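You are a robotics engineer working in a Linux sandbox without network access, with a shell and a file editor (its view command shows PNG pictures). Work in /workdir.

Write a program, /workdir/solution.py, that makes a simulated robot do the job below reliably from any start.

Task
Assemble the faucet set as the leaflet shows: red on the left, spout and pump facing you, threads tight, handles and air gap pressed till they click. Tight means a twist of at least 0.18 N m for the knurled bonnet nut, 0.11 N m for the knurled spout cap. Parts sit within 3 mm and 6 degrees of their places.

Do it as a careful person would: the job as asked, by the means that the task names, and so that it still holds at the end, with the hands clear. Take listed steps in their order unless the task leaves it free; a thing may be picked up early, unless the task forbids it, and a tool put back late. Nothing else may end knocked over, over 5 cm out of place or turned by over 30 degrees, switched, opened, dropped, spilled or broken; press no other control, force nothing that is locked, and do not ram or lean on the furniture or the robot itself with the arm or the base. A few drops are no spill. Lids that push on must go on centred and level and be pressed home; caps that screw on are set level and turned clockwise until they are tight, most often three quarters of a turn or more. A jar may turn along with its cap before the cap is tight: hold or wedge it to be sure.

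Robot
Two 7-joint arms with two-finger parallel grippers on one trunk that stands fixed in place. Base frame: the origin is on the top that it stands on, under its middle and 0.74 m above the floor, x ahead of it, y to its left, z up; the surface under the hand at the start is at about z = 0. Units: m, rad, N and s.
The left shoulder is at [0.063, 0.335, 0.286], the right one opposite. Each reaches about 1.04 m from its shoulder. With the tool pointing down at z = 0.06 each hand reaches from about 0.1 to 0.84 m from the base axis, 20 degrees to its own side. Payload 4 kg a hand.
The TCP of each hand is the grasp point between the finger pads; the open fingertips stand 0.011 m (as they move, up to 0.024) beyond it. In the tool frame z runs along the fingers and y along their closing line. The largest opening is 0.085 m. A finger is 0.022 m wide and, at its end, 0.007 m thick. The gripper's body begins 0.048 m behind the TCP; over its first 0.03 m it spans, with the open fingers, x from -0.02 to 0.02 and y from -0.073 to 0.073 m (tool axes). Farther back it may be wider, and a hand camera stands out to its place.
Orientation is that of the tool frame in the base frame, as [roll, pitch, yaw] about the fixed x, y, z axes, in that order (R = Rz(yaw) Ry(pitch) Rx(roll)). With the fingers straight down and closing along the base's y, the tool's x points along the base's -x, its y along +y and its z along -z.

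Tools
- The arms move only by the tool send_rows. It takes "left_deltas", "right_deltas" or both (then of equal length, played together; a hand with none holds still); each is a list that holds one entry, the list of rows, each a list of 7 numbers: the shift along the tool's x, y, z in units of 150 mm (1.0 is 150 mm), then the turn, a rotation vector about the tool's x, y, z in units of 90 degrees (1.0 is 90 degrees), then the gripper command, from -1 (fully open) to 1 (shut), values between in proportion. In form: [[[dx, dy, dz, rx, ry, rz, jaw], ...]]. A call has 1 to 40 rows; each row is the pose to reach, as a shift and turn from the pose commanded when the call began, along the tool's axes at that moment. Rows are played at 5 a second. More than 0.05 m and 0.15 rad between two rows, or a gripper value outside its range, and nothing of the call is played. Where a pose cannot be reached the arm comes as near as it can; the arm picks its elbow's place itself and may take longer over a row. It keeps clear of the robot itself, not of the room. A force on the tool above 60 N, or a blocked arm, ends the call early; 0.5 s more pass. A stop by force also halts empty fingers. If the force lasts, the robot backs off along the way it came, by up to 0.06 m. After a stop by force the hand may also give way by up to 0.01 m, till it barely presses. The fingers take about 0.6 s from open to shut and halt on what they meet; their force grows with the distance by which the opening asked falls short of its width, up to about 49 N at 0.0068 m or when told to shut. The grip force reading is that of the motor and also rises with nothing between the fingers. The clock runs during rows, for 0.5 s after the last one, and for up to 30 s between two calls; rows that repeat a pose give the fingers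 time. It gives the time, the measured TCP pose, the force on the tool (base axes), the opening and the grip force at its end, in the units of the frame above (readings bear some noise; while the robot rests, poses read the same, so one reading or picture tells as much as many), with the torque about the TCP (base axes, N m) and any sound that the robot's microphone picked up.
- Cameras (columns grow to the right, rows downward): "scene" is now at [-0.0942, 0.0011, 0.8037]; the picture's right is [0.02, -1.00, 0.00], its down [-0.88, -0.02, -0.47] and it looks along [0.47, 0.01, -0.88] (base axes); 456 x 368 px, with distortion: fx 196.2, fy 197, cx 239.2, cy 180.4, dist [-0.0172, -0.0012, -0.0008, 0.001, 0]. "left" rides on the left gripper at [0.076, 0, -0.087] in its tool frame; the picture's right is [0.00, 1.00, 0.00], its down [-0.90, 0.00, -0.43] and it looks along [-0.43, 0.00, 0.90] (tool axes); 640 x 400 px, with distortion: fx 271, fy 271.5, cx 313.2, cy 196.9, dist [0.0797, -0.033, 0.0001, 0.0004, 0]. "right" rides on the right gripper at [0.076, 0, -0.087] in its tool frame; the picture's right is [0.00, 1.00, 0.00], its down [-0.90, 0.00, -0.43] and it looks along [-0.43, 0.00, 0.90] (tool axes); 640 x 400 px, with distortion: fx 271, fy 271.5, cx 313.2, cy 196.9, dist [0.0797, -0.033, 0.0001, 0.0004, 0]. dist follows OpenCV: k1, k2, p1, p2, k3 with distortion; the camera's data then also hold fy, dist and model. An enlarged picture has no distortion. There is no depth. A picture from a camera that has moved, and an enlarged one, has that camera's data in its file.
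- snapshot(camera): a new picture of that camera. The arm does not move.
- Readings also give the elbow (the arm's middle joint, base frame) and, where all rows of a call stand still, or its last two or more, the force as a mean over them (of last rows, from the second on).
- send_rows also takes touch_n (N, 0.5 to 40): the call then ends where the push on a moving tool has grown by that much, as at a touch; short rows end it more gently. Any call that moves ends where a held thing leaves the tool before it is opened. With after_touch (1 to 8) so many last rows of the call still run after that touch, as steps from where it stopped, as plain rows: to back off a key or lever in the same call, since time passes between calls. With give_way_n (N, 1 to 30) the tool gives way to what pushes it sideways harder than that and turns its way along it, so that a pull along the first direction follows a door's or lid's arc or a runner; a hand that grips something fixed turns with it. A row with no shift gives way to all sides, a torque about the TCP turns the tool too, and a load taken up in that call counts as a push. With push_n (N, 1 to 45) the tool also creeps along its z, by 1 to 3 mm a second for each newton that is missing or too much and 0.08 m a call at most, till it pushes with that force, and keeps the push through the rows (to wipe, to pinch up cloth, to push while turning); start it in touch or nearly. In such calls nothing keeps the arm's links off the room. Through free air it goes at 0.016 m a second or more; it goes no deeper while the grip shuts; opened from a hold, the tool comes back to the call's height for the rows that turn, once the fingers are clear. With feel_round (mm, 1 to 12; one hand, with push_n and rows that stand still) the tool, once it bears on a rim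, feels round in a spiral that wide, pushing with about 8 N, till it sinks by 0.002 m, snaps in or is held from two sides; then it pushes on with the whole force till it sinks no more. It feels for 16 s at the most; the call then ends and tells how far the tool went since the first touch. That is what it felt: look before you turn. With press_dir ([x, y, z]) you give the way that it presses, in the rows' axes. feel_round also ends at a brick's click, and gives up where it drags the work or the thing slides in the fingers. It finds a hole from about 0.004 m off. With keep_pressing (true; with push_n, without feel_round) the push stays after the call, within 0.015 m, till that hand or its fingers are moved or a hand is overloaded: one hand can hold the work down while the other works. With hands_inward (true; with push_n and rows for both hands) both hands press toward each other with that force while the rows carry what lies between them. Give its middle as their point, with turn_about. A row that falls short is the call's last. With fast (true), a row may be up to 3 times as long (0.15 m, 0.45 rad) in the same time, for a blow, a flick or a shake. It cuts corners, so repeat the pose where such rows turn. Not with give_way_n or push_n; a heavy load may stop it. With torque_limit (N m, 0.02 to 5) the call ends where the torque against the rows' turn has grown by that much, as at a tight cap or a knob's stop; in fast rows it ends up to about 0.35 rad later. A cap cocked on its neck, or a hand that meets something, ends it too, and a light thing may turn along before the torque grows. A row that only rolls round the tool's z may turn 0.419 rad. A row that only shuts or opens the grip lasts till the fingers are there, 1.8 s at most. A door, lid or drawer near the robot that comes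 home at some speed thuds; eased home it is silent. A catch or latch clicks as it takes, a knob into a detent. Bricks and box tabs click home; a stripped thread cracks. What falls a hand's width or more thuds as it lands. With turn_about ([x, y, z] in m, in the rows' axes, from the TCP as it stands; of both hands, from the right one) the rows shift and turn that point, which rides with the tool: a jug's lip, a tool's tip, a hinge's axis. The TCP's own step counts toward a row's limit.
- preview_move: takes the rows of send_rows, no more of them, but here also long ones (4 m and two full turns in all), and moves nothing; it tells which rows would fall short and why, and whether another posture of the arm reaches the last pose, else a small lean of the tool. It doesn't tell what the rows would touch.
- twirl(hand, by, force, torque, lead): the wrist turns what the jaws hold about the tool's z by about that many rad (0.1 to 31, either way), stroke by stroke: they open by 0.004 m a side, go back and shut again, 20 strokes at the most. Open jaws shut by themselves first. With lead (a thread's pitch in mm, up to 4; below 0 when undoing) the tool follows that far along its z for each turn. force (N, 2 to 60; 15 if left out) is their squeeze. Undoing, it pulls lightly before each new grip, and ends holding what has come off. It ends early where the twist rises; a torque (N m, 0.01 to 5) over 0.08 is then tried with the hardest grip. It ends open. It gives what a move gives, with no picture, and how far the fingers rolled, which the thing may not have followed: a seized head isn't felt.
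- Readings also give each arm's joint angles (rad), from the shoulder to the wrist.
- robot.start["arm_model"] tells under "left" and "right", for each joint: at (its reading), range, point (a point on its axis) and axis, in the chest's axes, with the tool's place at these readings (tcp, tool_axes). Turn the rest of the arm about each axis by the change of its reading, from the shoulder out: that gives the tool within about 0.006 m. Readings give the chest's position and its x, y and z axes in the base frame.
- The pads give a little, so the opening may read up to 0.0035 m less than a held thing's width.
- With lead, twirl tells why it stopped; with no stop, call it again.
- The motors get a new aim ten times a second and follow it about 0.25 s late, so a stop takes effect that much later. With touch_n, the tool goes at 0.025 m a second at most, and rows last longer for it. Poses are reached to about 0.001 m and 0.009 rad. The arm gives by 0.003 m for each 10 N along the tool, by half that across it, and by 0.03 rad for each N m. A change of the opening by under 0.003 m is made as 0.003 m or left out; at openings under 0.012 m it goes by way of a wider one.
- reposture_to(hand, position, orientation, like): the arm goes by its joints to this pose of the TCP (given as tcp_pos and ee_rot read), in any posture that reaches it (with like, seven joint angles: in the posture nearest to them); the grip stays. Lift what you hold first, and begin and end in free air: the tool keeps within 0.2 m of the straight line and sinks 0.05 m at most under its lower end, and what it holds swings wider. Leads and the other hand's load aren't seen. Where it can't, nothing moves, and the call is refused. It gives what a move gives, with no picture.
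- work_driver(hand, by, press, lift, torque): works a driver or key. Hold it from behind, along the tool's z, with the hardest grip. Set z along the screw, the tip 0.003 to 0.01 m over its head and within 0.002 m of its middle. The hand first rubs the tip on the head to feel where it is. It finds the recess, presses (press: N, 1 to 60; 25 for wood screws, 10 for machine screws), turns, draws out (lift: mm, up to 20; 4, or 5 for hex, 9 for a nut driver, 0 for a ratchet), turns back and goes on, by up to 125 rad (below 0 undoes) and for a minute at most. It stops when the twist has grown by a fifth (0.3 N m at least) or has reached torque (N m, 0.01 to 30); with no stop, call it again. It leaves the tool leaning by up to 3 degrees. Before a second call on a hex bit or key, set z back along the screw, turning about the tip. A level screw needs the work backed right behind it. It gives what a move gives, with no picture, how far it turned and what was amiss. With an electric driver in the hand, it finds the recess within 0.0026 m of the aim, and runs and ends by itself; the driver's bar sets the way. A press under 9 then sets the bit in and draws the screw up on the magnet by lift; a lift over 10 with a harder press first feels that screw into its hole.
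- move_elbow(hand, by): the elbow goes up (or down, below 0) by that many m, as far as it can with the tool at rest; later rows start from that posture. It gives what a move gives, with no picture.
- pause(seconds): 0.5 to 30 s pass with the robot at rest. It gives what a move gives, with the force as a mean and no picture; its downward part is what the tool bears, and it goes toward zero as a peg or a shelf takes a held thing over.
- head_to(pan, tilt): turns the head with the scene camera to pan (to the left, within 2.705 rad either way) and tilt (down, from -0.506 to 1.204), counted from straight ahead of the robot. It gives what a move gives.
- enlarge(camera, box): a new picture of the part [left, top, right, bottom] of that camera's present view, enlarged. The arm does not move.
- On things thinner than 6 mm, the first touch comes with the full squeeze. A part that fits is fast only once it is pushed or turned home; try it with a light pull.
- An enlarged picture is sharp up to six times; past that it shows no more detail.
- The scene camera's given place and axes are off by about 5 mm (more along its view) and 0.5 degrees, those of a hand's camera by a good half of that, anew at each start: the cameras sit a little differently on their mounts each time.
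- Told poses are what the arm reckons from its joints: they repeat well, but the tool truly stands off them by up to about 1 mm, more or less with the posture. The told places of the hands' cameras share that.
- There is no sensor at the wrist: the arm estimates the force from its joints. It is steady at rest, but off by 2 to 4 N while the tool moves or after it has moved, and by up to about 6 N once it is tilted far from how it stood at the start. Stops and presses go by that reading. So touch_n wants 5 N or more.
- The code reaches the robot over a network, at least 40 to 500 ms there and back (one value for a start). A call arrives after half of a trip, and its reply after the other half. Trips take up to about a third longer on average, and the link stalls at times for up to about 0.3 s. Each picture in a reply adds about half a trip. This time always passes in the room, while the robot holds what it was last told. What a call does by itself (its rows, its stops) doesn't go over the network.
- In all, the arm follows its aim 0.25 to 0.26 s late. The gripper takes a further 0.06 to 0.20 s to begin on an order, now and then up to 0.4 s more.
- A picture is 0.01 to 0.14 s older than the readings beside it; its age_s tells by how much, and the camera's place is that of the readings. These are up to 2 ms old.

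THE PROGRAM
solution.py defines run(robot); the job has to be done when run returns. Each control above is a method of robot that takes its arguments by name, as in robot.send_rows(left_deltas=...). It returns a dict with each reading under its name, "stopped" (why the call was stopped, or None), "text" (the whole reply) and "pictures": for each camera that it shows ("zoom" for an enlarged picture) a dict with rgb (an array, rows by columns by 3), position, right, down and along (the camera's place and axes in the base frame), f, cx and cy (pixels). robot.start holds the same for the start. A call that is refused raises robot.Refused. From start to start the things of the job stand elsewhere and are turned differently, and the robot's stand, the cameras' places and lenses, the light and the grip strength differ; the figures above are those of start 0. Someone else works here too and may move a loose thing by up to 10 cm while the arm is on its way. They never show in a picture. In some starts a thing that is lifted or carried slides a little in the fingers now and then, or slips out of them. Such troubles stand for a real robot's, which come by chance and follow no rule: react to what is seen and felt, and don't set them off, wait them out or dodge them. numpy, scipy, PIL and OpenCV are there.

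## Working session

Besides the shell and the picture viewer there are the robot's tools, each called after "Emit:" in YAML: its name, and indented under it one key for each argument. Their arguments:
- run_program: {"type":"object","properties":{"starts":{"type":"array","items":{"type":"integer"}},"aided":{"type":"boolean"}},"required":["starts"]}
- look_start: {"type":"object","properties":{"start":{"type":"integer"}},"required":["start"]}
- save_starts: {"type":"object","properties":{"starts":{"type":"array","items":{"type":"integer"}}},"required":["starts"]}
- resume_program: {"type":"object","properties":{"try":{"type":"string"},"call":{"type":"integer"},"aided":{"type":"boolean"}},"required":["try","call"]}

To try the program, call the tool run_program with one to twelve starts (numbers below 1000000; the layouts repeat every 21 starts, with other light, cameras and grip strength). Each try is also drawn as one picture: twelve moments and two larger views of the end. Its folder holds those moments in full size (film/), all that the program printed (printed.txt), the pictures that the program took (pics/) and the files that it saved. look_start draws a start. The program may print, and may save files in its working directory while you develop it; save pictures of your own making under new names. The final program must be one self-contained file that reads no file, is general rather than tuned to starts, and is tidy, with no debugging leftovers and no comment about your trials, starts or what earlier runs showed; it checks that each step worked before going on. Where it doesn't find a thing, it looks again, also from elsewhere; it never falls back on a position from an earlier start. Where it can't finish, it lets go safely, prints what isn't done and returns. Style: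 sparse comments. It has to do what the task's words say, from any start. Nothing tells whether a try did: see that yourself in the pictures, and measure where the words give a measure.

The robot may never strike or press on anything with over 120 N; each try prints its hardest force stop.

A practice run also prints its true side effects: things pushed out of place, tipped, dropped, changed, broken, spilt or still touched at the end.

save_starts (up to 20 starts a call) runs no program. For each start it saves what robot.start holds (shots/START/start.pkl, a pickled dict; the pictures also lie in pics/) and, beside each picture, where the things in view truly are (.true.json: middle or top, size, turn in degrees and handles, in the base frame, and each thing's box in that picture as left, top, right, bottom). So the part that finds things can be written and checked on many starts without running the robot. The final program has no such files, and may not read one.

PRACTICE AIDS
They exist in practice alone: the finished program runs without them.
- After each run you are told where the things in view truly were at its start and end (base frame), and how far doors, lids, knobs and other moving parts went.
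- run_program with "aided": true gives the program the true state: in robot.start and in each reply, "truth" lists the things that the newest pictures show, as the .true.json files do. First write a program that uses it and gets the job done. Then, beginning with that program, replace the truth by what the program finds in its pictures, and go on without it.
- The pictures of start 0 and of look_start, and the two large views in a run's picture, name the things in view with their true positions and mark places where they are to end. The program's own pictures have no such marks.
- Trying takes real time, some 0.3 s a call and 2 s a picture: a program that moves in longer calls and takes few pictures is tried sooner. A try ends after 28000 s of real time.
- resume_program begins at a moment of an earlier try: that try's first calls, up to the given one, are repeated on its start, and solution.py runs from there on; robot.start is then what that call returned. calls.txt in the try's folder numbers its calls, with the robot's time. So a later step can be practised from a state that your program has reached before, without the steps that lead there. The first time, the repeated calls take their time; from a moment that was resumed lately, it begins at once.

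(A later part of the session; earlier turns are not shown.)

```bash
cd /workdir && ls && cat build.sh && wc -l src/* dev/* && cat src/10_geom.py src/20_shapes.py src/25_parts.py
```

```text
__pycache__
base.py
build.sh
dev
mont.py
pics
runs
shots
solution.py
src
start0
tmp
vt.py
#!/bin/bash
cd /workdir; cat src/*.py "$@" > solution.py; python3 -m py_compile solution.py
   101 src/10_geom.py
   223 src/20_shapes.py
   143 src/25_parts.py
   316 src/30_vision.py
   180 src/40_arm.py
   270 src/50_bench.py
   239 src/60_worker.py
   289 src/70_fitter.py
    32 dev/common.py
    40 dev/off.py
    15 dev/rect.py
    42 dev/refine.py
    49 dev/t1.py
    92 dev/t2.py
    20 dev/t3.py
    35 dev/t4.py
    56 dev/t5.py
     5 dev/t6.py
    94 dev/trace.py
    16 dev/truth.py
  2257 total
"""Assembles the kitchen faucet set in the order of its leaflet."""
import dataclasses
import functools
import itertools

import cv2
import numpy as np
from scipy import ndimage
from scipy.optimize import least_squares
from scipy.spatial import cKDTree
from scipy.spatial.transform import Rotation

MM = 0.001
DEG = np.pi / 180
EX, EY, EZ = np.eye(3)


class Trouble(Exception):
    """A step did not work out and may be tried again."""


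class Lost(Trouble):
    """The part is no longer in the fingers."""


# ---------------------------------------------------------------- poses

def unit(v):
    return v / np.maximum(np.linalg.norm(v, axis=-1, keepdims=True), 1e-12)


def wrap(a, period=2 * np.pi):
    return (a + period / 2) % period - period / 2


def pose(p=(0, 0, 0), R=np.eye(3)):
    T = np.eye(4)
    T[:3, :3], T[:3, 3] = R, p
    return T


def shift(x=0.0, y=0.0, z=0.0):
    return pose((x, y, z))


def turn(axis, angle=1.0):
    return pose(R=cv2.Rodrigues(np.asarray(axis, float) * angle)[0])


def inv(T):
    return pose(-T[:3, 3] @ T[:3, :3], T[:3, :3].T)


def apply(T, points):
    return np.asarray(points) @ T[:3, :3].T + T[:3, 3]


def rotvec(T):
    return Rotation.from_matrix(T[:3, :3]).as_rotvec()


def about(point, T):
    return pose(point) @ T @ pose(-np.asarray(point))


def gap(A, B):
    D = inv(A) @ B
    return np.linalg.norm(D[:3, 3]), np.linalg.norm(rotvec(D))


def near(A, B, far, angle):
    return np.less(gap(A, B), (far, angle)).all()


def blend(A, B, t):
    D = inv(A) @ B
    return A @ pose(D[:3, 3] * t) @ turn(rotvec(D), t)


def yaw_of(T):
    return np.arctan2(T[1, 0], T[0, 0])


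def lean_of(T):
    return np.arccos(np.clip(T[2, 2], -1, 1))


def at_height(T, z):
    return shift(z=z - T[2, 3]) @ T


def box_around(points, half):
    corners = np.array(list(itertools.product((-1, 1), repeat=3))) * half
    return (np.reshape(points, (-1, 1, 3)) + corners).reshape(-1, 3)


def downward(yaw=0.0, tilt=0.0):
    """Fingers down, the camera toward yaw; tilt leans the wrist to the camera's side."""
    return turn(EZ, yaw) @ turn(EY, tilt) @ turn(EX, np.pi)


# ---------------------------------------------------------------- shapes (drawn in mm)

WOOD, GREY, BRASS, RED, BLUE, GREEN, CHROME, DARK = range(8)


def circle(radius, step):
    a = np.linspace(0, 2 * np.pi, max(8, int(2 * np.pi * radius / step)), endpoint=False)
    return np.column_stack([np.cos(a), np.sin(a), 0 * a])


def pointing(origin, direction):
    z = unit(np.asarray(direction, float))
    x = unit(np.cross(EY if abs(z[1]) < 0.9 else EX, z))
    return pose(np.asarray(origin) * MM, np.column_stack([x, np.cross(z, x), z]))


class Shape:
    """A surface as points (place, normal, curl, finish) and creases (place, two normals)."""

    def __init__(self, step=0.8):
        self.step, self.skin, self.creases = step, np.zeros((0, 10)), np.zeros((0, 9))

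    def add(self, T, points, *vectors, finish=None):
        columns = [apply(T, points * MM)] + [np.broadcast_to(v, points.shape) @ T[:3, :3].T for v in vectors]
        if finish is None:
            self.creases = np.vstack([self.creases, np.hstack(columns)])
        else:
            self.skin = np.vstack([self.skin, np.column_stack(columns + [np.full(len(points), finish)])])

    def sweep(self, finish, profile, T, rim):
        """Sweeps a profile of (offset, height), listed with the solid on its left, round a rim."""
        profile = np.array(profile, float)
        normals = unit(np.diff(profile, axis=0)[:, ::-1] * [1, -1])
        for i, (a, b, n) in enumerate(zip(profile, profile[1:], normals)):
            count = int(np.ceil(np.linalg.norm(b - a) / self.step))
            for r, z in a + np.outer((np.arange(count) + 0.5) / count, b - a):
                points, out = rim(r)
                self.add(T, points + EZ * z, out * n[0] + EZ * n[1],
                         (np.roll(out, 1, 0) - out) * n[0] / 2, finish=finish)
            m = normals[i - 1]
            if (i or np.array_equal(a, profile[-1])) and m @ n < 0.85:
                points, out = rim(a[0])
                self.add(T, points + EZ * a[1], out * n[0] + EZ * n[1], out * m[0] + EZ * m[1])
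        return self

    def lathe(self, finish, profile, T=pose()):
        return self.sweep(finish, profile, T, lambda r: (circle(r, self.step) * r, circle(r, self.step)))

    def seam(self, radius, height, slope=0):
        """A line that shows all round a wall or, with a slope, on a top."""
        out = circle(radius, self.step)
        self.add(pose(), out * radius + EZ * height, unit(out + EZ * 30 * slope), unit(out + EZ * (60 * slope + 0.01)))
        return self

    def tube(self, finish, path, radius):
        path = np.array([(x, 0, z) for x, z in path], float)
        for a, b in zip(path, path[1:]):
            self.lathe(finish, [(radius, 0), (radius, np.linalg.norm(b - a))], pointing(a, b - a))
        return self

    def block(self, finish, middle, half, low, high, corner=0.0, bevel=0.1, holes=()):
        """An upright block with rounded corners, a bevelled top and holes of (x, y, radius)."""
        T, inner = shift(middle[0] * MM, middle[1] * MM), np.array(half) - corner
        grid = np.stack(np.meshgrid(*[np.linspace(-h, h, int(2 * h / self.step) + 2) for h in half], 0), -1)
        grid = grid.reshape(-1, 3)
        keep = np.linalg.norm(np.maximum(np.abs(grid[:, :2]) - inner, 0), axis=1) <= max(corner - bevel, 0) + 1e-6
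        for x, y, r in holes:
            keep &= np.hypot(grid[:, 0] - x, grid[:, 1] - y) > r
            self.lathe(finish, [(r + 0.1, high), (r, high), (r, high - 3)], T @ shift(x * MM, y * MM))
        self.add(T, grid[keep] + EZ * high, EZ, 0, finish=finish)
        ends = np.array([(1, 1, 0), (-1, 1, 0), (-1, -1, 0), (1, -1, 0)]) * [*inner, 0]
        points, out = [], []
        for i in range(4):
            count = int(np.linalg.norm(ends[i] - ends[i - 1]) / self.step) + 2
            bend = np.linspace(0, 1, int(1.6 * corner / self.step))
            points += [*np.linspace(ends[i - 1], ends[i], count), *[ends[i]] * len(bend)]
            out += [(np.cos(a), np.sin(a), 0) for a in np.pi / 2 * (i + np.r_[np.zeros(count), bend])]
        points, out = np.array(points), np.array(out)
        profile = [(corner - 0.1, low), (corner, low), (corner, high - bevel), (corner - bevel, high), (corner - bevel - 0.1, high)]
        profile = profile if bevel > 0.1 else profile[:2] + [(corner, high), profile[-1]]
        return self.sweep(finish, profile, T, lambda r: (points + out * r, out))

    @functools.cache
    def hull(self, cell=0.003):
        return thin(self.skin[:, :3], cell)


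def thin(points, cell):
    return points[np.unique(np.round(points / cell), axis=0, return_index=True)[1]]


def tip_reach(width):
    """How far the fingertips stand beyond the TCP at this opening."""
    return np.sqrt(0.0575 ** 2 - (width / 2 - 0.0055) ** 2) - 0.0328


def by_millimetre(build):
    cached = functools.cache(build)
    return lambda width: cached(int(np.clip(round(width / MM), 0, 85)) * MM)


def finger_blocks(width):
    """Pad, pad holder and link of a finger, each as half width, thickness, back end and front end."""
    tip = tip_reach(width) / MM
    return [(11, 7, tip - 37, tip), (9, 13, tip - 33, tip - 7), (19, 32, -50, tip - 33)]


@by_millimetre
def finger_shape(width):
    shape = Shape(2)
    for (half, thick, low, high), side in itertools.product(finger_blocks(width), (-1, 1)):
        shape.block(DARK, (0, side * (width / MM + thick) / 2), (half, thick / 2), low, high)
    return shape


def pad_shape(width):
    """The edges of the finger pads that the hand's camera sees."""
    tip, shape = tip_reach(width) / MM, Shape()
    for side in (-1, 1):
        y = side * (width / 2 / MM + np.array([-0.07, 1.42, 6.54]))
        lines = [((10.8, at, tip - 34), (10.8, at, tip - 4), EX, EY) for at in y]
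        lines += [((10.8, y[1], z), (10.8, y[2], z), EX, EZ) for z in (tip - 3.2, tip - 37.1)]
        lines += [((-10.8, y[0], tip - 34), (-10.8, y[0], tip - 5), EX, -side * EY),
                  ((-7, y[0], tip), (7, y[0], tip), EZ, -side * EY)]
        for a, b, *normals in lines:
            shape.add(pose(), np.linspace(a, b, 24), *normals)
    return shape


@by_millimetre
def hand_points(width):
    """Points on the hand, its camera and the wrist, with 3 mm to spare behind the fingers."""
    body = Shape(8).block(DARK, (0, 0), (23, 67 + width / MM / 10), -100, -43)
    body.block(DARK, (-7, 0), (51, 42), -150, -76, 20).block(DARK, (70, 0), (32, 20), -125, -73)
    body.lathe(DARK, [(48, -330), (48, -150)])
    return np.vstack([finger_shape(width).hull(0.004), body.hull(0.01)])


@functools.cache
def limb_shape(length):
    return Shape(8).lathe(DARK, [(0, -50), (68, -50), (68, length + 50), (0, length + 50)])


def cartridge_shape(colour):
    shape = Shape().lathe(colour, [(0, 0), (9.4, 0), (10, 0.6), (10, 25.3), (13.5, 25.3), (13.5, 29.4), (7, 29.4)])
    return shape.lathe(BRASS, [(7, 29.4), (7, 40.8), (5.5, 42.4), (4.35, 42.4), (4.35, 62.4), (3.2, 63.6), (0, 63.6)])


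def handle_shape(colour):
    shape = Shape().lathe(CHROME, [(0, 22), (22, 22), (22, 0), (25, 0), (24.3, 27), (20.5, 33), (11.4, 41),
                                   (10.5, 47), (11.9, 52), (11.9, 64.3), (9, 67.3), (7.4, 67.3)])
    for d in (EX, EY, -EX, -EY):
        shape.lathe(CHROME, [(4.1, 11.5), (5.4, 28.2), (4.7, 29), (0, 29)], pointing(EZ * 58.5, d))
    return shape.lathe(colour, [(7.4, 67.3), (0, 67.6)]).seam(7.4, 67.3, 1)


def spout_shape():
    shape = Shape().lathe(CHROME, [(12.8, 0), (19, 0), (19, 63.6), (18.4, 64.2), (12.8, 64.2), (12.8, 0)])
    shape.lathe(CHROME, [(10.6, 0), (10.6, 8), (9, 9)], pointing((16, 0, 33.2), (1, 0, 0.17)))
    shape.lathe(CHROME, [(0, 0), (10.5, 0), (10.5, 15), (9, 15)], shift(0.17, 0, 0.046))
    return shape.tube(CHROME, [(24.7, 34.7), (38, 37.4), (58, 43.3), (77.5, 52.3), (97, 63), (116.5, 72.4), (136, 79.1),
                               (153, 82.3), (162, 81.3), (168, 77), (170, 70), (170, 61)], 9)


def pump_shape():
    shape = Shape().lathe(GREY, [(0, 0), (3, 0), (3, 45), (5, 45), (7.1, 47), (7.1, 75)])
    shape.lathe(CHROME, [(7.1, 75), (13, 75), (13, 107), (11.3, 109), (0, 109)])
    return shape.tube(CHROME, [(13, 100.5), (49, 101.2), (57, 100.5), (63, 97.5), (67.5, 93.3)], 3.5)


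def nut_shape():
    return Shape().lathe(BRASS, [(16, 0), (20.25, 0), (20.25, 17.3), (19.8, 18), (7.5, 18), (7.5, 13), (16, 13), (16, 0)]
                         ).seam(20.25, 13.6)


def plate_shape():
    return Shape(1.2).block(CHROME, (0, 0), (130, 28), 0, 20, 12, 1, [(-100, 0, 17), (0, 0, 13.5), (100, 0, 17)])


def spout_cap_shape():
    return Shape().lathe(CHROME, [(5, 10), (5, 0), (18.3, 0), (18.3, 10.7), (17.2, 16.5), (11.7, 21.6), (0, 24)]
                         ).seam(18.3, 10.7)


def gap_cap_shape():
    return Shape().lathe(GREEN, [(0, 13), (14.5, 13), (14.5, 0), (17.4, 0), (17.4, 15.8), (15.5, 17.8), (0, 17.8)]
                         ).seam(17.4, 13)


def cover_shape():
    return Shape().lathe(CHROME, [(0, 40), (19, 40), (19, 0), (21.5, 0), (21.5, 43), (17.5, 46), (0, 46)]).seam(21.5, 40)


def collar_shape():
    return Shape().lathe(CHROME, [(7.5, 0), (12.6, 0), (12.6, 18), (19.9, 18), (19.9, 35.2), (19.3, 36), (9.5, 36),
                                  (7.5, 34), (7.5, 0)])


def valve_shape():
    """The valve body and the air gap, about the foot of the spout's post."""
    shape = Shape().block(BRASS, (0, 0), (14, 114), 87, 92, 3, 3)
    for y in (-0.1, 0.1):
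        shape.lathe(BRASS, [(14.8, 92), (14.8, 109.5), (15.4, 110), (15.4, 118.2), (14.5, 119), (11.9, 119),
                            (10.6, 117.5), (10.6, 94), (0, 94)], shift(y=y))
    shape.lathe(BRASS, [(12.3, 92), (12.3, 165), (9.5, 168), (4.8, 168), (4.8, 178), (3.7, 179), (0, 179)])
    shape.seam(12.3, 115).seam(12.3, 154.5)
    return shape.lathe(GREY, [(20, 84), (20, 87), (14, 87), (14, 117), (12, 119), (0, 119)], shift(y=-0.178))


def deck_shape():
    return Shape(2).block(GREY, (0, 0), (60, 220), 64, 84, holes=[(0, 178, 13.5)])


def jig_shape():
    """The deck's feet and the holders that are screwed to the bench beside it."""
    shape = Shape(2).lathe(WOOD, [(11, 10), (11, 35), (0, 35)], shift(0.155, -0.385))
    for middle, half, high in [((-35, 285), (22, 22), 12), ((-35, -285), (22, 22), 12), ((0, 385), (27, 27), 20),
                               ((135, 385), (20, 20), 78), ((155, -385), (30, 30), 10),
                               ((0, 120), (56, 19), 64), ((0, -160), (56, 19), 64)]:
        shape.block(WOOD, middle, half, 0, high)
    return shape


# ---------------------------------------------------------------- parts

@dataclasses.dataclass
class Hold:
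    """Where the pads may take a part: they close along the frame's y, between its z = 0 and height."""
    frame: np.ndarray
    width: float
    height: float
    most_tilt: float = 135
    cost: float = 0.0
    seats: bool = True

    def grips(self):
        for tilt in np.arange(-self.most_tilt, self.most_tilt + 1, 15) * DEG:
            side, down = abs(np.sin(tilt)), np.cos(tilt)
            beyond = 4 * side if down > 0.6 else min(8.0, self.width / 2 - 1)
            z = 11 * side + beyond * down if down > -0.1 else self.height - 11 * side + beyond * down
            if down < 0.6 and self.height < 22:
                z = self.height / 2
            for flip in (0, np.pi):
                tool = shift(z=z * MM) @ downward(flip, tilt) @ shift(z=beyond * MM - tip_reach(self.width * MM))
                yield Grip(self.frame @ tool, self.width * MM, self.cost + 1.5 * tilt ** 2, self.seats)


@dataclasses.dataclass
class Grip:
    tool: np.ndarray
    width: float
    cost: float
    seats: bool


@dataclasses.dataclass(eq=False)
class Part:
    name: str
    shape: Shape
    place: tuple            # y and z of its foot on the deck
    entry: float            # how far above its place it begins to go on
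    holds: list
    rests: list             # the tips and spins with which it can lie
    usual: int = 1          # how many of those are to be expected unless it has fallen
    order: int = 0          # of its symmetry; 0 if it is round
    facing: float = 0.0
    torque: float = 0.0
    clicks: bool = False
    sinks: float = 0.0      # from how far above its place it slides home by itself
    stands_off: float = 0.0  # how far above its place it stays until it is turned or pressed home
    stands: list = dataclasses.field(default_factory=list)  # its poses in a holder
    hooks: list = dataclasses.field(default_factory=list)   # holes that a fingertip can drag it by
    pose: np.ndarray = None
    fitted: bool = False

    def points(self, cell=0.003):
        return apply(self.pose, self.shape.hull(cell))

    @property
    def middle(self):
        return self.points().mean(0)

    @property
    def plain(self):
        """Whether it is round and all chrome, and so easily taken for another such part."""
        return not self.order and (self.shape.skin[:, 9] == CHROME).all()

    @property
    def twins(self):
        count = self.order or 24
        return [turn(EZ, 2 * np.pi * i / count) for i in range(count)]

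    def resting(self, rest):
        """Its pose when it lies so, with its middle over the origin."""
        R = turn(EX, rest[0] * DEG) @ turn(EZ, rest[1] * DEG)
        points = apply(R, self.shape.hull(0.001))
        return shift(*-points.mean(0)[:2], -points[:, 2].min()) @ R

    def yaws(self, T):
        """The turns about the vertical that make the part at T look different."""
        level = abs(T[2, 2]) > 0.98
        if level and not self.order:
            return [0.0]
        span = 2 * np.pi / (self.order if level else 1)
        radius = np.linalg.norm(apply(T, self.shape.hull())[:, :2].std(0))
        return np.linspace(0, span, int(span * radius / 0.003) + 1, endpoint=False)

    def grips(self):
        found = [grip for hold in self.holds for grip in hold.grips()]
        return [grip for grip in found if (self.order or grip.tool[1, 1] < 0) and self.clears(grip)]

    def clears(self, grip):
        """Whether the hand touches the part with its pads alone."""
        x, y, z = apply(inv(grip.tool), self.shape.hull(0.0015)).T / MM
        out = np.abs(y) - grip.width / 2 / MM
        fingers = [(np.abs(x) < half + 1.5) & (out > 1) & (out < thick + 5) & (z > low) & (z < high + 1.5)
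                   for half, thick, low, high in finger_blocks(grip.width)]
        return not np.any(fingers) and z[np.abs(x) < 26].min() > -42 and z.min() > -70


def hold(z, width, height, x=0.0, yaw=0.0, **options):
    return Hold(shift(x * MM, 0, z * MM) @ turn(EZ, yaw * DEG), width, height, **options)


def sideways(frame, width):
    """Holds on a tube along the frame's x, for a part that lies on its side."""
    return [Hold(frame @ turn(EX, a) @ shift(z=-0.004), width, 8, 30, 1, False) for a in (np.pi / 2, -np.pi / 2)]


def catalogue():
    """The parts in the leaflet's order."""
    tumbles = [(0, 0), (180, 0), (90, 0)]
    sides = [('hot', RED, 100), ('cold', BLUE, -100)]
    nut = nut_shape()
    parts = [Part(f'{name} cartridge', cartridge_shape(colour), (y, 93.7), 25.3,
                  [hold(31.5, 14, 10, most_tilt=30), hold(44, 9, 19, most_tilt=90, cost=0.5),
                   hold(0, 20, 22, seats=False)], [(0, 0), (82, 0), (105, 0)]) for name, colour, y in sides]
    parts.append(Part('deck plate', plate_shape(), (0, 84), 95,
                      [hold(3, 56, 17, x, most_tilt=30, cost=c) for x, c in ((42, 0), (62, 0.6))]
                      + [hold(3, 56, 17, x, cost=c, seats=False) for x, c in ((0, 0), (50, 0.5), (100, 2))],
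                      tumbles, order=2, facing=np.pi / 2, hooks=[(-0.1, 0, 0), (0.1, 0, 0)]))
    parts += [Part(f'{name} bonnet nut', nut, (y, 111), 46.3, [hold(3, 40.5, 15)], tumbles, torque=0.27, stands_off=4.5)
              for name, _, y in sides]
    parts.append(Part('spout', spout_shape(), (0, 104), 75,
                      [hold(29, 18, 20, 55, most_tilt=30), hold(49, 38, 22, yaw=90, most_tilt=60, cost=3),
                       *sideways(shift(0.055, 0, 0.0424) @ turn(EY, -0.33), 18)],
                      [(90, -3), (-90, 3)], usual=0, order=1, facing=np.pi,
                      stands=[shift(z=0.011) @ turn(EY, 3 * DEG)]))
    parts.append(Part('spout cap', spout_cap_shape(), (0, 169), 10, [hold(2, 36.5, 12)], tumbles,
                      torque=0.18, stands_off=5))
    parts += [Part(f'{name} handle', handle_shape(colour), (y, 105), 52.3,
                   [hold(8, 49, 18, yaw=45), hold(49, 58, 18, most_tilt=45, cost=1.5)],
                   [(0, 0), (180, 0), (90, 45)], order=4, clicks=True, stands_off=3) for name, colour, y in sides]
    parts.append(Part('air gap cap', gap_cap_shape(), (-178, 106), 13, [hold(3, 35, 13)], tumbles,
                      clicks=True, stands_off=3))
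    parts.append(Part('pump collar', collar_shape(), (178, 66), 18, [hold(21, 40, 15)], tumbles))
    parts.append(Part('air gap cover', cover_shape(), (-178, 88), 36, [hold(20, 43, 24)], tumbles,
                      clicks=True, stands_off=3))
    crosswise = [hold(z, width, 22, yaw=90 + spin, most_tilt=90, cost=cost, seats=width > 20) for spin in (-7.5, 7.5)
                 for z, width, cost in ((71, 26, 0), (65, 26, 0.3), (50, 14, 1))]
    parts.append(Part('soap pump', pump_shape(), (178, 27), 75,
                      [hold(84, 26, 24, most_tilt=30), *crosswise, *sideways(shift(0.032, 0, 0.101), 7)],
                      [(90, -7.5), (-90, 7.5)], usual=2, order=1, facing=np.pi, sinks=13, stands=[shift(z=0.003)]))
    return parts
```

```bash
cd /workdir && cat src/30_vision.py src/40_arm.py
```

```text
# ---------------------------------------------------------------- vision

def ramp(x, zero, one):
    return np.clip((x - zero) / (one - zero), 0, 1)


def tones(rgb):
    """Lightness, warmth and greenness, on a log scale."""
    r, g, b = cv2.split(np.log(cv2.GaussianBlur(rgb.astype(np.float32), (0, 0), 0.9) + 6))
    return np.dstack([(r + g + b) / 3, r - b, g - (r + b) / 2])


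def eye_of(picture):
    return pose(picture['position'], np.column_stack([picture[k] for k in ('right', 'down', 'along')]))


def bench_tone(picture):
    """The warmth and greenness of the bench: the commonest among the warmer pixels."""
    tone = tones(picture['rgb'])[::3, ::3, 1:].reshape(-1, 2)
    tone = tone[tone[:, 0] > np.percentile(tone[:, 0], 90) - 0.2]
    return np.median(tone, axis=0)


def sample(image, uv):
    return cv2.remap(image, uv.astype(np.float32), None, cv2.INTER_LINEAR, borderMode=cv2.BORDER_REPLICATE)


class View:
    """An undistorted picture with its camera's pose."""

    def __init__(self, picture, eye, wood):
        self.eye, self.f, self.centre = eye, picture['f'], np.array([picture['cx'], picture['cy']])
        self.tones = tones(picture['rgb'])
        self.size = np.array(self.tones.shape[1::-1])
        tone = self.tones[..., 1:] - wood
        bench = (np.abs(tone) < (0.15, 0.035)).all(2)
        if bench.mean() > 0.15:
            tone -= np.median(tone[bench], axis=0)
        warm, green = tone[..., 0], tone[..., 1]
        self.colours = {GREEN: ramp(green, 0.1, 0.25) * ramp(warm, 0.0, -0.2), BLUE: ramp(warm, -0.7, -0.95),
                        RED: ramp(green, -0.12, -0.25) * ramp(warm, -0.1, 0.1),
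                        BRASS: ramp(warm + 3 * green, 0.28, 0.5) * ramp(warm, 0.0, 0.15)}
        vivid = np.max(list(self.colours.values()), axis=0)
        self.colours[GREY] = ramp(warm + 1.5 * green, -0.12, -0.26) * (1 - vivid)
        self.colours[WOOD] = 1 - np.maximum(vivid, self.colours[GREY])
        self.front = self.robot = self.depths([])

    def project(self, points):
        p = apply(inv(self.eye), points)
        z = np.maximum(p[..., 2], 0.01)
        return self.centre + self.f * p[..., :2] / z[..., None], z

    def footprint(self):
        """The middle and half size of a box round what it shows of the bench."""
        corners = (np.array([(0, 0), (1, 0), (0, 1), (1, 1)]) * self.size - self.centre) / self.f
        rays = unit(np.column_stack([corners, np.ones(4)])) @ self.eye[:3, :3].T
        ends = rays[:, :2] * self.eye[2, 3] / np.maximum(-rays[:, 2:], 0.6)
        ends = np.vstack([ends, 0.7 * ends]) + self.eye[:2, 3]
        return (ends.min(0) + ends.max(0)) / 2, np.ptp(ends, axis=0) / 2

    def pixels(self, points):
        """Rows and columns of the points, their depths, and which are in the picture."""
        uv, z = self.project(points)
        at = np.clip(np.round(uv), 0, self.size - 1).astype(int)
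        return (at[..., 1], at[..., 0]), z, ((uv > 1) & (uv < self.size - 2)).all(-1) & (z > 0.02)

    def depths(self, things):
        """The depth picture of some shapes at their poses."""
        front = np.full(self.size[::-1], 9, np.float32)
        for shape, T in things:
            if not self.pixels(apply(T, shape.hull(0.01)))[2].any():
                continue
            (v, u), z, inside = self.pixels(apply(T, shape.skin[:, :3]))
            if inside.any():
                layer = np.full_like(front, 9)
                np.minimum.at(layer, (v[inside], u[inside]), z[inside].astype(np.float32))
                k = 2 * int(0.6 * shape.step * MM * self.f / np.percentile(z[inside], 10) + 0.7) + 1
                front = np.minimum(front, cv2.erode(layer, np.ones((k, k), np.uint8)))
        return front

    def sees(self, points, front, slack=0.002):
        at, z, inside = self.pixels(points)
        return inside & (z < front[at] + slack)

    def edges(self, shape, T, front):
        """The shape's visible edge points, with their normals in the picture."""
        eye = apply(inv(T), self.eye[:3, 3])
        skin, fold = shape.skin, shape.creases
        ray = skin[:, :3] - eye
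        rim = np.abs((skin[:, 3:6] * ray).sum(1)) < np.abs((skin[:, 6:9] * ray).sum(1))
        fold = fold[np.minimum(*[(fold[:, i:i + 3] * (fold[:, :3] - eye)).sum(1) for i in (3, 6)]) < 0]
        points = apply(T, np.vstack([skin[rim, :3], fold[:, :3]]))
        out = unit(np.vstack([skin[rim, 3:6], fold[:, 3:6] + fold[:, 6:9]])) @ T[:3, :3].T
        along = unit(np.vstack([np.cross(skin[rim, 3:6], skin[rim, 6:9]), np.cross(fold[:, 3:6], fold[:, 6:9])]))
        lift = shape.step * MM + 1.5 * np.linalg.norm(eye) / self.f
        seen = self.sees(points + out * lift, front) & self.sees(points, self.front)
        points, along = points[seen], along[seen] @ T[:3, :3].T
        uv = self.project(points)[0]
        normals = unit(self.project(points + along * 1e-4)[0] - uv)[:, ::-1] * [1, -1]
        cell = max(2.0, 1.2 * MM * self.f / np.linalg.norm(eye))
        keep = np.unique(np.round(uv / cell) @ [1, 4096], return_index=True)[1]
        keep = keep[::len(keep) // 600 + 1]
        return points[keep], normals[keep]

    def profiles(self, points, normals, half):
        """How much of an edge there is along each normal, every half pixel."""
        line = self.project(points)[0][:, None] + np.arange(-half - 2, half + 2.1, 0.5)[:, None] * normals[:, None]
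        side = normals[:, None, ::-1] * [1, -1]
        tone = sum(sample(self.tones, line + k * side) for k in (-1.5, 0, 1.5)) / 3
        slope = np.linalg.norm((tone[:, 2:] - tone[:, :-2]) * [1, 1, 2], axis=2)[:, 3:-3]
        return slope / (slope + 0.02 + np.median(slope, axis=1, keepdims=True))

    def pulls(self, points, normals):
        """How a shift of each point moves it along its normal, in pixels for a metre."""
        uv, z = self.project(points)
        local = np.column_stack([normals, -(normals * (uv - self.centre)).sum(1) / self.f])
        return (local * self.f / z[:, None]) @ self.eye[:3, :3].T


def levers(points, pulls, frame):
    return np.hstack([pulls @ frame[:3, :3], np.cross(points - frame[:3, 3], pulls) @ frame[:3, :3]])


def twist(values):
    return pose(values[:3]) @ turn(values[3:6])


def consensus(profiles, slopes, mean):
    """The step, in units of its spread, that puts the most points on edges."""
    rng, middle = np.random.default_rng(0), profiles.shape[1] // 2
    rows, step, spread = np.arange(len(profiles)), np.zeros_like(mean), np.eye(len(mean))
    for _ in range(6):
        tries = rng.multivariate_normal(step, spread, 500)
        moves = 2 * tries @ slopes.T
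        soft = ndimage.maximum_filter1d(profiles ** 2, 2 * int(0.25 * np.median(moves.std(0))) + 1, axis=1)
        at = np.clip(np.round(moves).astype(int) + middle, 0, 2 * middle)
        merit = soft[rows, at].mean(1) - 0.002 * ((tries - mean) ** 2).sum(1)
        best = tries[np.argsort(-merit)[:30]]
        step, spread = best.mean(0), np.cov(best.T) + 0.1 * spread
    return step


def nearest_edges(profiles, expected):
    """The offset and strength of the edge nearest to each expected offset, in pixels."""
    left, mid, right = profiles[:, :-2], profiles[:, 1:-1], profiles[:, 2:]
    offsets = (np.arange(mid.shape[1]) - mid.shape[1] // 2 + (right - left) / (4 * mid - 2 * left - 2 * right + 1e-6)) / 2
    peak = (mid >= left) & (mid > right) & (mid > 0.25)
    best = np.argmin(np.where(peak, np.abs(offsets - expected[:, None]) / (mid + 0.01), np.inf), axis=1)
    rows = np.arange(len(best))
    return np.where(peak, offsets, 99)[rows, best], mid[rows, best]


def polish(profiles, slopes, mean, slack):
    step = np.zeros_like(mean)
    for factor in (3, 2.5, 2, 2, 1.5, 1.5, 1, 1, 1, 1):
        expected = slopes @ step
        offsets, strength = nearest_edges(profiles, expected)
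        weights = 0.3 * (strength / slack / (1 + ((offsets - expected) / (factor * slack)) ** 2)) ** 2
        step = np.linalg.solve(slopes.T @ (slopes * weights[:, None]) + np.eye(len(step)),
                               slopes.T @ (weights * offsets) + mean)
    return step


def align(view, observe, spread, rounds=(1, 0.4, 0, 0)):
    """Finds the values for which the edges that observe(values) gives lie on the picture's edges."""
    values = np.zeros(len(spread))
    for share in rounds:
        points, normals, slopes = observe(values)
        if len(points) < 10:
            break
        slopes = slopes * spread * (share or 1)
        if share:
            half = int(np.clip(2.5 * np.median(np.linalg.norm(slopes, axis=1)), 6, 60))
            values += consensus(view.profiles(points, normals, half), slopes, -values / spread / share) * spread * share
        else:
            slack = 0.6 + 0.08 * MM * view.f / view.project(points)[1]
            values += polish(view.profiles(points, normals, 8), slopes, -values / spread, slack) * spread
    return values


def spreads(*values):
    """Spreads along and about x, y and z, from millimetres and degrees."""
    return np.array(values, float) * np.repeat([MM, DEG], 3)


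def fit(view, things, spread, frame, **options):
    """The small motion that makes the things fit the picture; its spread is in the frame's axes."""
    def motion(values):
        return frame @ twist(values) @ inv(frame)

    def observe(values):
        moved = [(shape, motion(values) @ T) for shape, T in things]
        front = view.depths(moved)
        points, normals = map(np.vstack, zip(*[view.edges(shape, T, front) for shape, T in moved]))
        return points, normals, levers(points, view.pulls(points, normals), frame @ pose(values[:3]))

    return motion(align(view, observe, spread, **options))


def agreement(view, things, play=0.3):
    """The share of the things' edges that the picture shows, give or take so many mm."""
    front = view.depths(things)
    points, normals = map(np.vstack, zip(*[view.edges(shape, T, front) for shape, T in things]))
    if len(points) < 10:
        return 0.0
    offsets, strength = nearest_edges(view.profiles(points, normals, 8), np.zeros(len(points)))
    slack = 0.8 + play * MM * view.f / view.project(points)[1]
    return np.mean(ramp(strength, 0.2, 0.45) * ramp(np.abs(offsets), 1.6 * slack, 0.8 * slack))


def colouring(view, shape, T):
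    """How well the colours bear the shape out at T, and how much of it is in sight."""
    skin = shape.skin[::len(shape.skin) // 2500 + 1]
    points, normals = apply(T, skin[:, :3]), skin[:, 3:6] @ T[:3, :3].T
    ray = unit(points - view.eye[:3, 3])
    facing = -(normals * ray).sum(1)
    at, z, inside = view.pixels(points)
    bare = (facing > 0.1) & (~inside | (z < view.depths([(shape, T)])[at] + 0.004))
    seen = bare & inside & (z < view.front[at] + 0.002)
    if not seen.any():
        return 0.0, 0.0
    mirrors_sky = (ray + 2 * facing[:, None] * normals)[:, 2] > 0.45
    finish = np.where((skin[:, 9] == CHROME) & mirrors_sky, GREY, skin[:, 9])
    shares = [np.average(colour[at][here], weights=facing[here]) for k, colour in view.colours.items()
              if (here := seen & (finish == k)).sum() > 6]
    return np.prod(shares) ** (1 / len(shares)) if shares else 0.7, facing[seen].sum() / facing[bare].sum()


@dataclasses.dataclass
class Match:
    pose: np.ndarray
    edge: float
    colour: float
    share: float

    @property
    def plausible(self):
        return self.edge > 0.45 and self.colour > 0.3 and self.share > 0.1


def match(view, shape, trials, frame=None, **options):
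    """The best fit of a shape from trials of (pose, spread); the first is preferred."""
    best, merit = None, -1
    for start, spread in trials:
        centre = pose(apply(start, shape.hull().mean(0))) if frame is None else frame
        T = fit(view, [(shape, start)], spread, centre, **options) @ start
        edge = agreement(view, [(shape, T)])
        if edge > merit:
            best, merit = Match(T, edge, *colouring(view, shape, T)), edge + 0.05 * (best is None)
        if merit > 0.85:
            break
    return best


PLAN_CELL = 0.002


def stencil(shape, T):
    """Groups of points, as seen from above, that should and should not show a colour."""
    points, up = apply(T, shape.skin[:, :3]), shape.skin[:, 3:6] @ T[2, :3]
    order = np.argsort(-points[:, 2])
    cells = np.round(points[order, :2] / PLAN_CELL).astype(int)
    corner = cells.min(0) - 6
    free = np.ones(cells.max(0) - corner + 7, bool)
    free[tuple((cells - corner).T)] = False
    top = order[np.unique(cells @ [1, 4096], return_index=True)[1]]
    top = top[(up[top] > 0.8) | (shape.skin[top, 9] != CHROME)]
    points, finish = points[top], np.where(shape.skin[top, 9] == CHROME, GREY, shape.skin[top, 9]).astype(int)
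    away = ndimage.distance_transform_edt(free)
    ring = (np.argwhere((away > 1.9) & (away < 4)) + corner) * PLAN_CELL
    ring = np.column_stack([ring, points[cKDTree(points[:, :2]).query(ring)[1], 2]])
    rng = np.random.default_rng(0)
    groups = [(k, True, points[finish == k]) for k in np.unique(finish) if (finish == k).sum() > 5]
    groups.append((np.bincount(finish).argmax(), False, ring))
    return [(k, wanted, rng.permutation(p)[:int(np.clip(len(p) / 6, 20, 70))]) for k, wanted, p in groups]


class Plan:
    """The colours of a view, laid out on the bench for any height."""

    def __init__(self, view, middle, half):
        self.view, self.layers, self.pad = view, {}, 120
        self.count = (2 * np.array(half) / PLAN_CELL).astype(int)
        self.corner = np.array(middle[:2]) - half
        axes = [c + PLAN_CELL * np.arange(-self.pad, n + self.pad) for c, n in zip(self.corner, self.count)]
        self.grid = np.stack(np.meshgrid(*axes, 0, indexing='ij'), -1)[:, :, 0].astype(np.float32)

    def layer(self, finish, level):
        if level not in self.layers:
            at, z, inside = self.view.pixels(self.grid + EZ * level * 0.008)
            self.layers[level] = at, inside & (z < self.view.front[at] + 0.012)
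        if (finish, level) not in self.layers:
            at, seen = self.layers[level]
            self.layers[finish, level] = np.where(seen, self.view.colours[finish][at], np.float32(0.25))
        return self.layers[finish, level]

    def search(self, shape, T, yaws, count):
        """The likeliest poses that T takes by a turn about the vertical and a shift."""
        groups, best, which = stencil(shape, T), np.zeros(self.count), np.zeros(self.count)
        for yaw in yaws:
            score = np.ones(self.count, np.float32)
            for finish, wanted, points in groups:
                total = np.zeros(self.count, np.float32)
                cells = np.round(apply(turn(EZ, yaw), points) / (PLAN_CELL, PLAN_CELL, 0.008)).astype(int)
                for i, j, level in cells + (self.pad, self.pad, 0):
                    total += self.layer(finish, level)[i:i + self.count[0], j:j + self.count[1]]
                total /= len(points)
                score *= total ** (1 / (len(groups) - 1)) if wanted else np.maximum(1 - total, 0)
            which[score > best] = yaw
            best = np.maximum(best, score)
        peaks = np.argwhere((best == ndimage.maximum_filter(best, 11)) & (best > 0.3))
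        peaks = peaks[np.argsort(-best[tuple(peaks.T)])][:count]
        return [(best[i, j], shift(*self.corner + (i * PLAN_CELL, j * PLAN_CELL)) @ turn(EZ, which[i, j]) @ T)
                for i, j in peaks]


# ---------------------------------------------------------------- arms

OPEN = 0.085


def spin(axis, angles):
    return Rotation.from_rotvec(np.multiply.outer(angles, axis)).as_matrix()


def zyz(R):
    """Both sets of z-y-z angles of each rotation."""
    a = np.stack([np.arctan2(R[:, 1, 2], R[:, 0, 2]), np.arccos(np.clip(R[:, 2, 2], -1, 1)),
                  np.arctan2(R[:, 2, 1], -R[:, 2, 0])], -1)
    return a, wrap(a * [1, -1, 1] + [np.pi, 0, np.pi])


class Linkage:
    """The arm as a ball joint, a hinge and a ball joint."""
    SWIVELS = np.linspace(-1.2, 1.2, 13) + 0.01

    def __init__(self, model, chest):
        T, points, axes = pose(), [], []
        for point, axis, at in zip(model['point'], model['axis'], model['at']):
            points.append(apply(T, point))
            axes.append(T[:3, :3] @ axis)
            T = T @ about(point, turn(axis, -at))
        self.signs = np.sign(np.sum(axes, 1))
        self.shoulder = np.array([*points[0][:2], points[1][2]]) + chest
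        self.lengths = np.diff([points[1][2], points[3][2], points[5][2], apply(T, model['tcp'])[2]])
        self.flange = T[:3, :3] @ np.transpose(model['tool_axes'])
        self.low, self.high = np.transpose(model['range'])

    def forward(self, q):
        """The tool's pose, and the places of shoulder, elbow and wrist."""
        R, points = np.eye(3), [self.shoulder]
        for i, angle in enumerate(q * self.signs):
            R = R @ turn(EY if i % 2 else EZ, angle)[:3, :3]
            if i % 2:
                points.append(points[-1] + R[:, 2] * self.lengths[i // 2])
        return pose(points[3], R @ self.flange), np.array(points[:3])

    def inverse(self, T, near=None, pull=0.1):
        """The easiest posture for a pose and its strain, or None."""
        upper, fore, hand = self.lengths
        reach = T[:3, 3] - hand * T[:3, 2] - self.shoulder
        d = np.linalg.norm(reach)
        bend = np.arccos(np.clip((d * d - upper ** 2 - fore ** 2) / (2 * upper * fore), -1, 1))
        if not 0.3 < bend < self.high[3] - 0.06:
            return None, np.inf
        u = reach / d
        up = unit(EZ - u[2] * u)
        along = (d * d + upper ** 2 - fore ** 2) / (2 * d)
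        out = np.outer(np.cos(self.SWIVELS), up) + np.outer(np.sin(self.SWIVELS), np.cross(u, up))
        z = (along * u + np.sqrt(upper ** 2 - along ** 2) * out) / upper
        y = np.cross(out, u)
        arm = np.stack([np.cross(y, z), y, z], -1)
        wrist = zyz((arm @ turn(EY, bend)[:3, :3]).transpose(0, 2, 1) @ T[:3, :3] @ self.flange.T)[0]
        q = np.vstack([np.column_stack([s, np.full(len(s), bend), wrist]) for s in zyz(arm)]) * self.signs
        room = np.minimum(q - self.low, self.high - q)
        strain = 4 * (np.maximum(0.5 - room, 0) ** 2).sum(1) + np.tile(self.SWIVELS ** 2, 2)
        strain += 0.1 * q[:, 2] ** 2 + 4 * np.maximum(0.5 - q[:, 5], 0) ** 2
        strain[np.delete(room, 3, 1).min(1) < 0.08] = np.inf
        best = np.argmin(strain if near is None else strain + pull * ((q - near) ** 2).sum(1))
        return (q[best], strain[best]) if np.isfinite(strain[best]) else (None, np.inf)


class Arm:
    def __init__(self, cell, name):
        start = cell.robot.start
        self.cell, self.name, self.side = cell, name, 1 if name == 'left' else -1
        self.links = Linkage(start['arm_model'][name], np.array(start['chest position']))
        self.aim, self.opening = self.pose, OPEN
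        self.camera = inv(self.pose) @ eye_of(start['pictures'][name])
        self.load = None        # the part in the fingers
        self.held = pose()      # its pose in the tool's frame

    def read(self, key):
        return np.array(self.cell.reading[f'{self.name}_{key}'])

    @property
    def pose(self):
        return pose(self.read('tcp_pos'), Rotation.from_euler('xyz', self.read('ee_rot')).as_matrix())

    @property
    def joints(self):
        return self.read('joint angles')

    @property
    def width(self):
        return float(self.read('grip_width'))

    @property
    def limbs(self):
        """Its column, upper arm and forearm as shapes at their poses."""
        joints = np.vstack([self.links.shoulder * [1, 1, 0], self.links.forward(self.joints)[1]])
        return [(limb_shape(round(np.linalg.norm(b - a) / MM)), pointing(a / MM, b - a))
                for a, b in zip(joints, joints[1:])]

    def call(self, name, aim=None, **arguments):
        """Makes a call that moves the arm; tells whether it ran to its end."""
        reply = self.cell.call(name, **arguments)
        short = reply['stopped'] or 'out of reach' in reply['text']
        self.aim = self.pose if short or aim is None else aim
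        if self.load and ('left the tool' in reply['text'] or self.width < 0.003):
            raise Lost('it slipped out of the fingers')
        return not short

    def play(self, poses, **options):
        jaw = float(np.clip(1 - 2 * self.opening / OPEN, -1, 1))
        for i in range(0, len(poses), 40):
            some = poses[i:i + 40]
            steps = [inv(self.aim) @ T for T in some]
            rows = [[*map(float, D[:3, 3] / 0.15), *map(float, rotvec(D) / (np.pi / 2)), jaw] for D in steps]
            aim = None if 'push_n' in options else some[-1]
            if not self.call('send_rows', aim, **{self.name + '_deltas': [rows]}, **options):
                return False
        return True

    def line(self, *goals, step=0.04, swing=0.14, **options):
        poses, here = [], self.aim
        for goal in goals:
            far, angle = gap(here, goal)
            count = max(1, int(np.ceil(max(far / step, angle / swing))))
            poses += [blend(here, goal, (i + 1) / count) for i in range(count)]
            here = goal
        return self.play(poses, **options)

    def go(self, *goals, **options):
        if not self.line(*goals, **options):
            raise Trouble('the hand could not get there')

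    def feel(self, *goals, step=0.004, force=9):
        """Moves slowly through the goals; tells whether it got there without a touch."""
        return self.line(*goals, step=step, swing=0.03, touch_n=force)

    def push(self, force, rows=10, **options):
        self.play([self.aim] * rows, push_n=force, press_dir=(-self.aim[2, :3]).tolist(), **options)

    def jaws(self, opening):
        self.opening = opening
        self.play([self.aim])
        return self.width

    def jump(self, T, q):
        return self.call('reposture_to', T, hand=self.name, position=T[:3, 3].tolist(), like=q.tolist(),
                         orientation=Rotation.from_matrix(T[:3, :3]).as_euler('xyz').tolist())


class Cell:
    """The robot with its latest readings and its cameras."""

    def __init__(self, robot):
        self.robot, self.reading, self.clicks = robot, dict(robot.start), 0
        self.arms = [Arm(self, 'left'), Arm(self, 'right')]
        self.lenses = robot.start['pictures']
        self.wood = {name: bench_tone(picture) for name, picture in self.lenses.items()}
        self.mounts = {name: pose() for name in self.lenses}

    def call(self, name, **arguments):
        try:
            reply = getattr(self.robot, name)(**arguments)
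        except self.robot.Refused as refusal:
            reply = {'stopped': 'refused', 'text': str(refusal)}
        self.reading.update(reply)
        self.clicks += 'snap' in reply['text']
        return reply

    def photograph(self, camera, eye, points):
        """An enlarged picture of the points, as far as the camera at eye has them in its field."""
        lens = self.lenses[camera]
        size = np.array(lens['rgb'].shape[1::-1])
        p = apply(inv(eye @ self.mounts[camera]), points)
        uv = np.clip((lens['cx'], lens['cy']) + lens['f'] * p[:, :2] / np.maximum(p[:, 2:], 0.02), 0, size)
        half = size / 2 * np.clip(((np.ptp(uv, axis=0) + 12) / size).max(), 0.2, 1)
        middle = np.clip((uv.min(0) + uv.max(0)) / 2, half, size - half)
        box = np.round([*(middle - half), *(middle + half)]).astype(int).tolist()
        picture = self.call('enlarge', camera=camera, box=box)['pictures']['zoom']
        return View(picture, eye_of(picture) @ self.mounts[camera], self.wood[camera])
```

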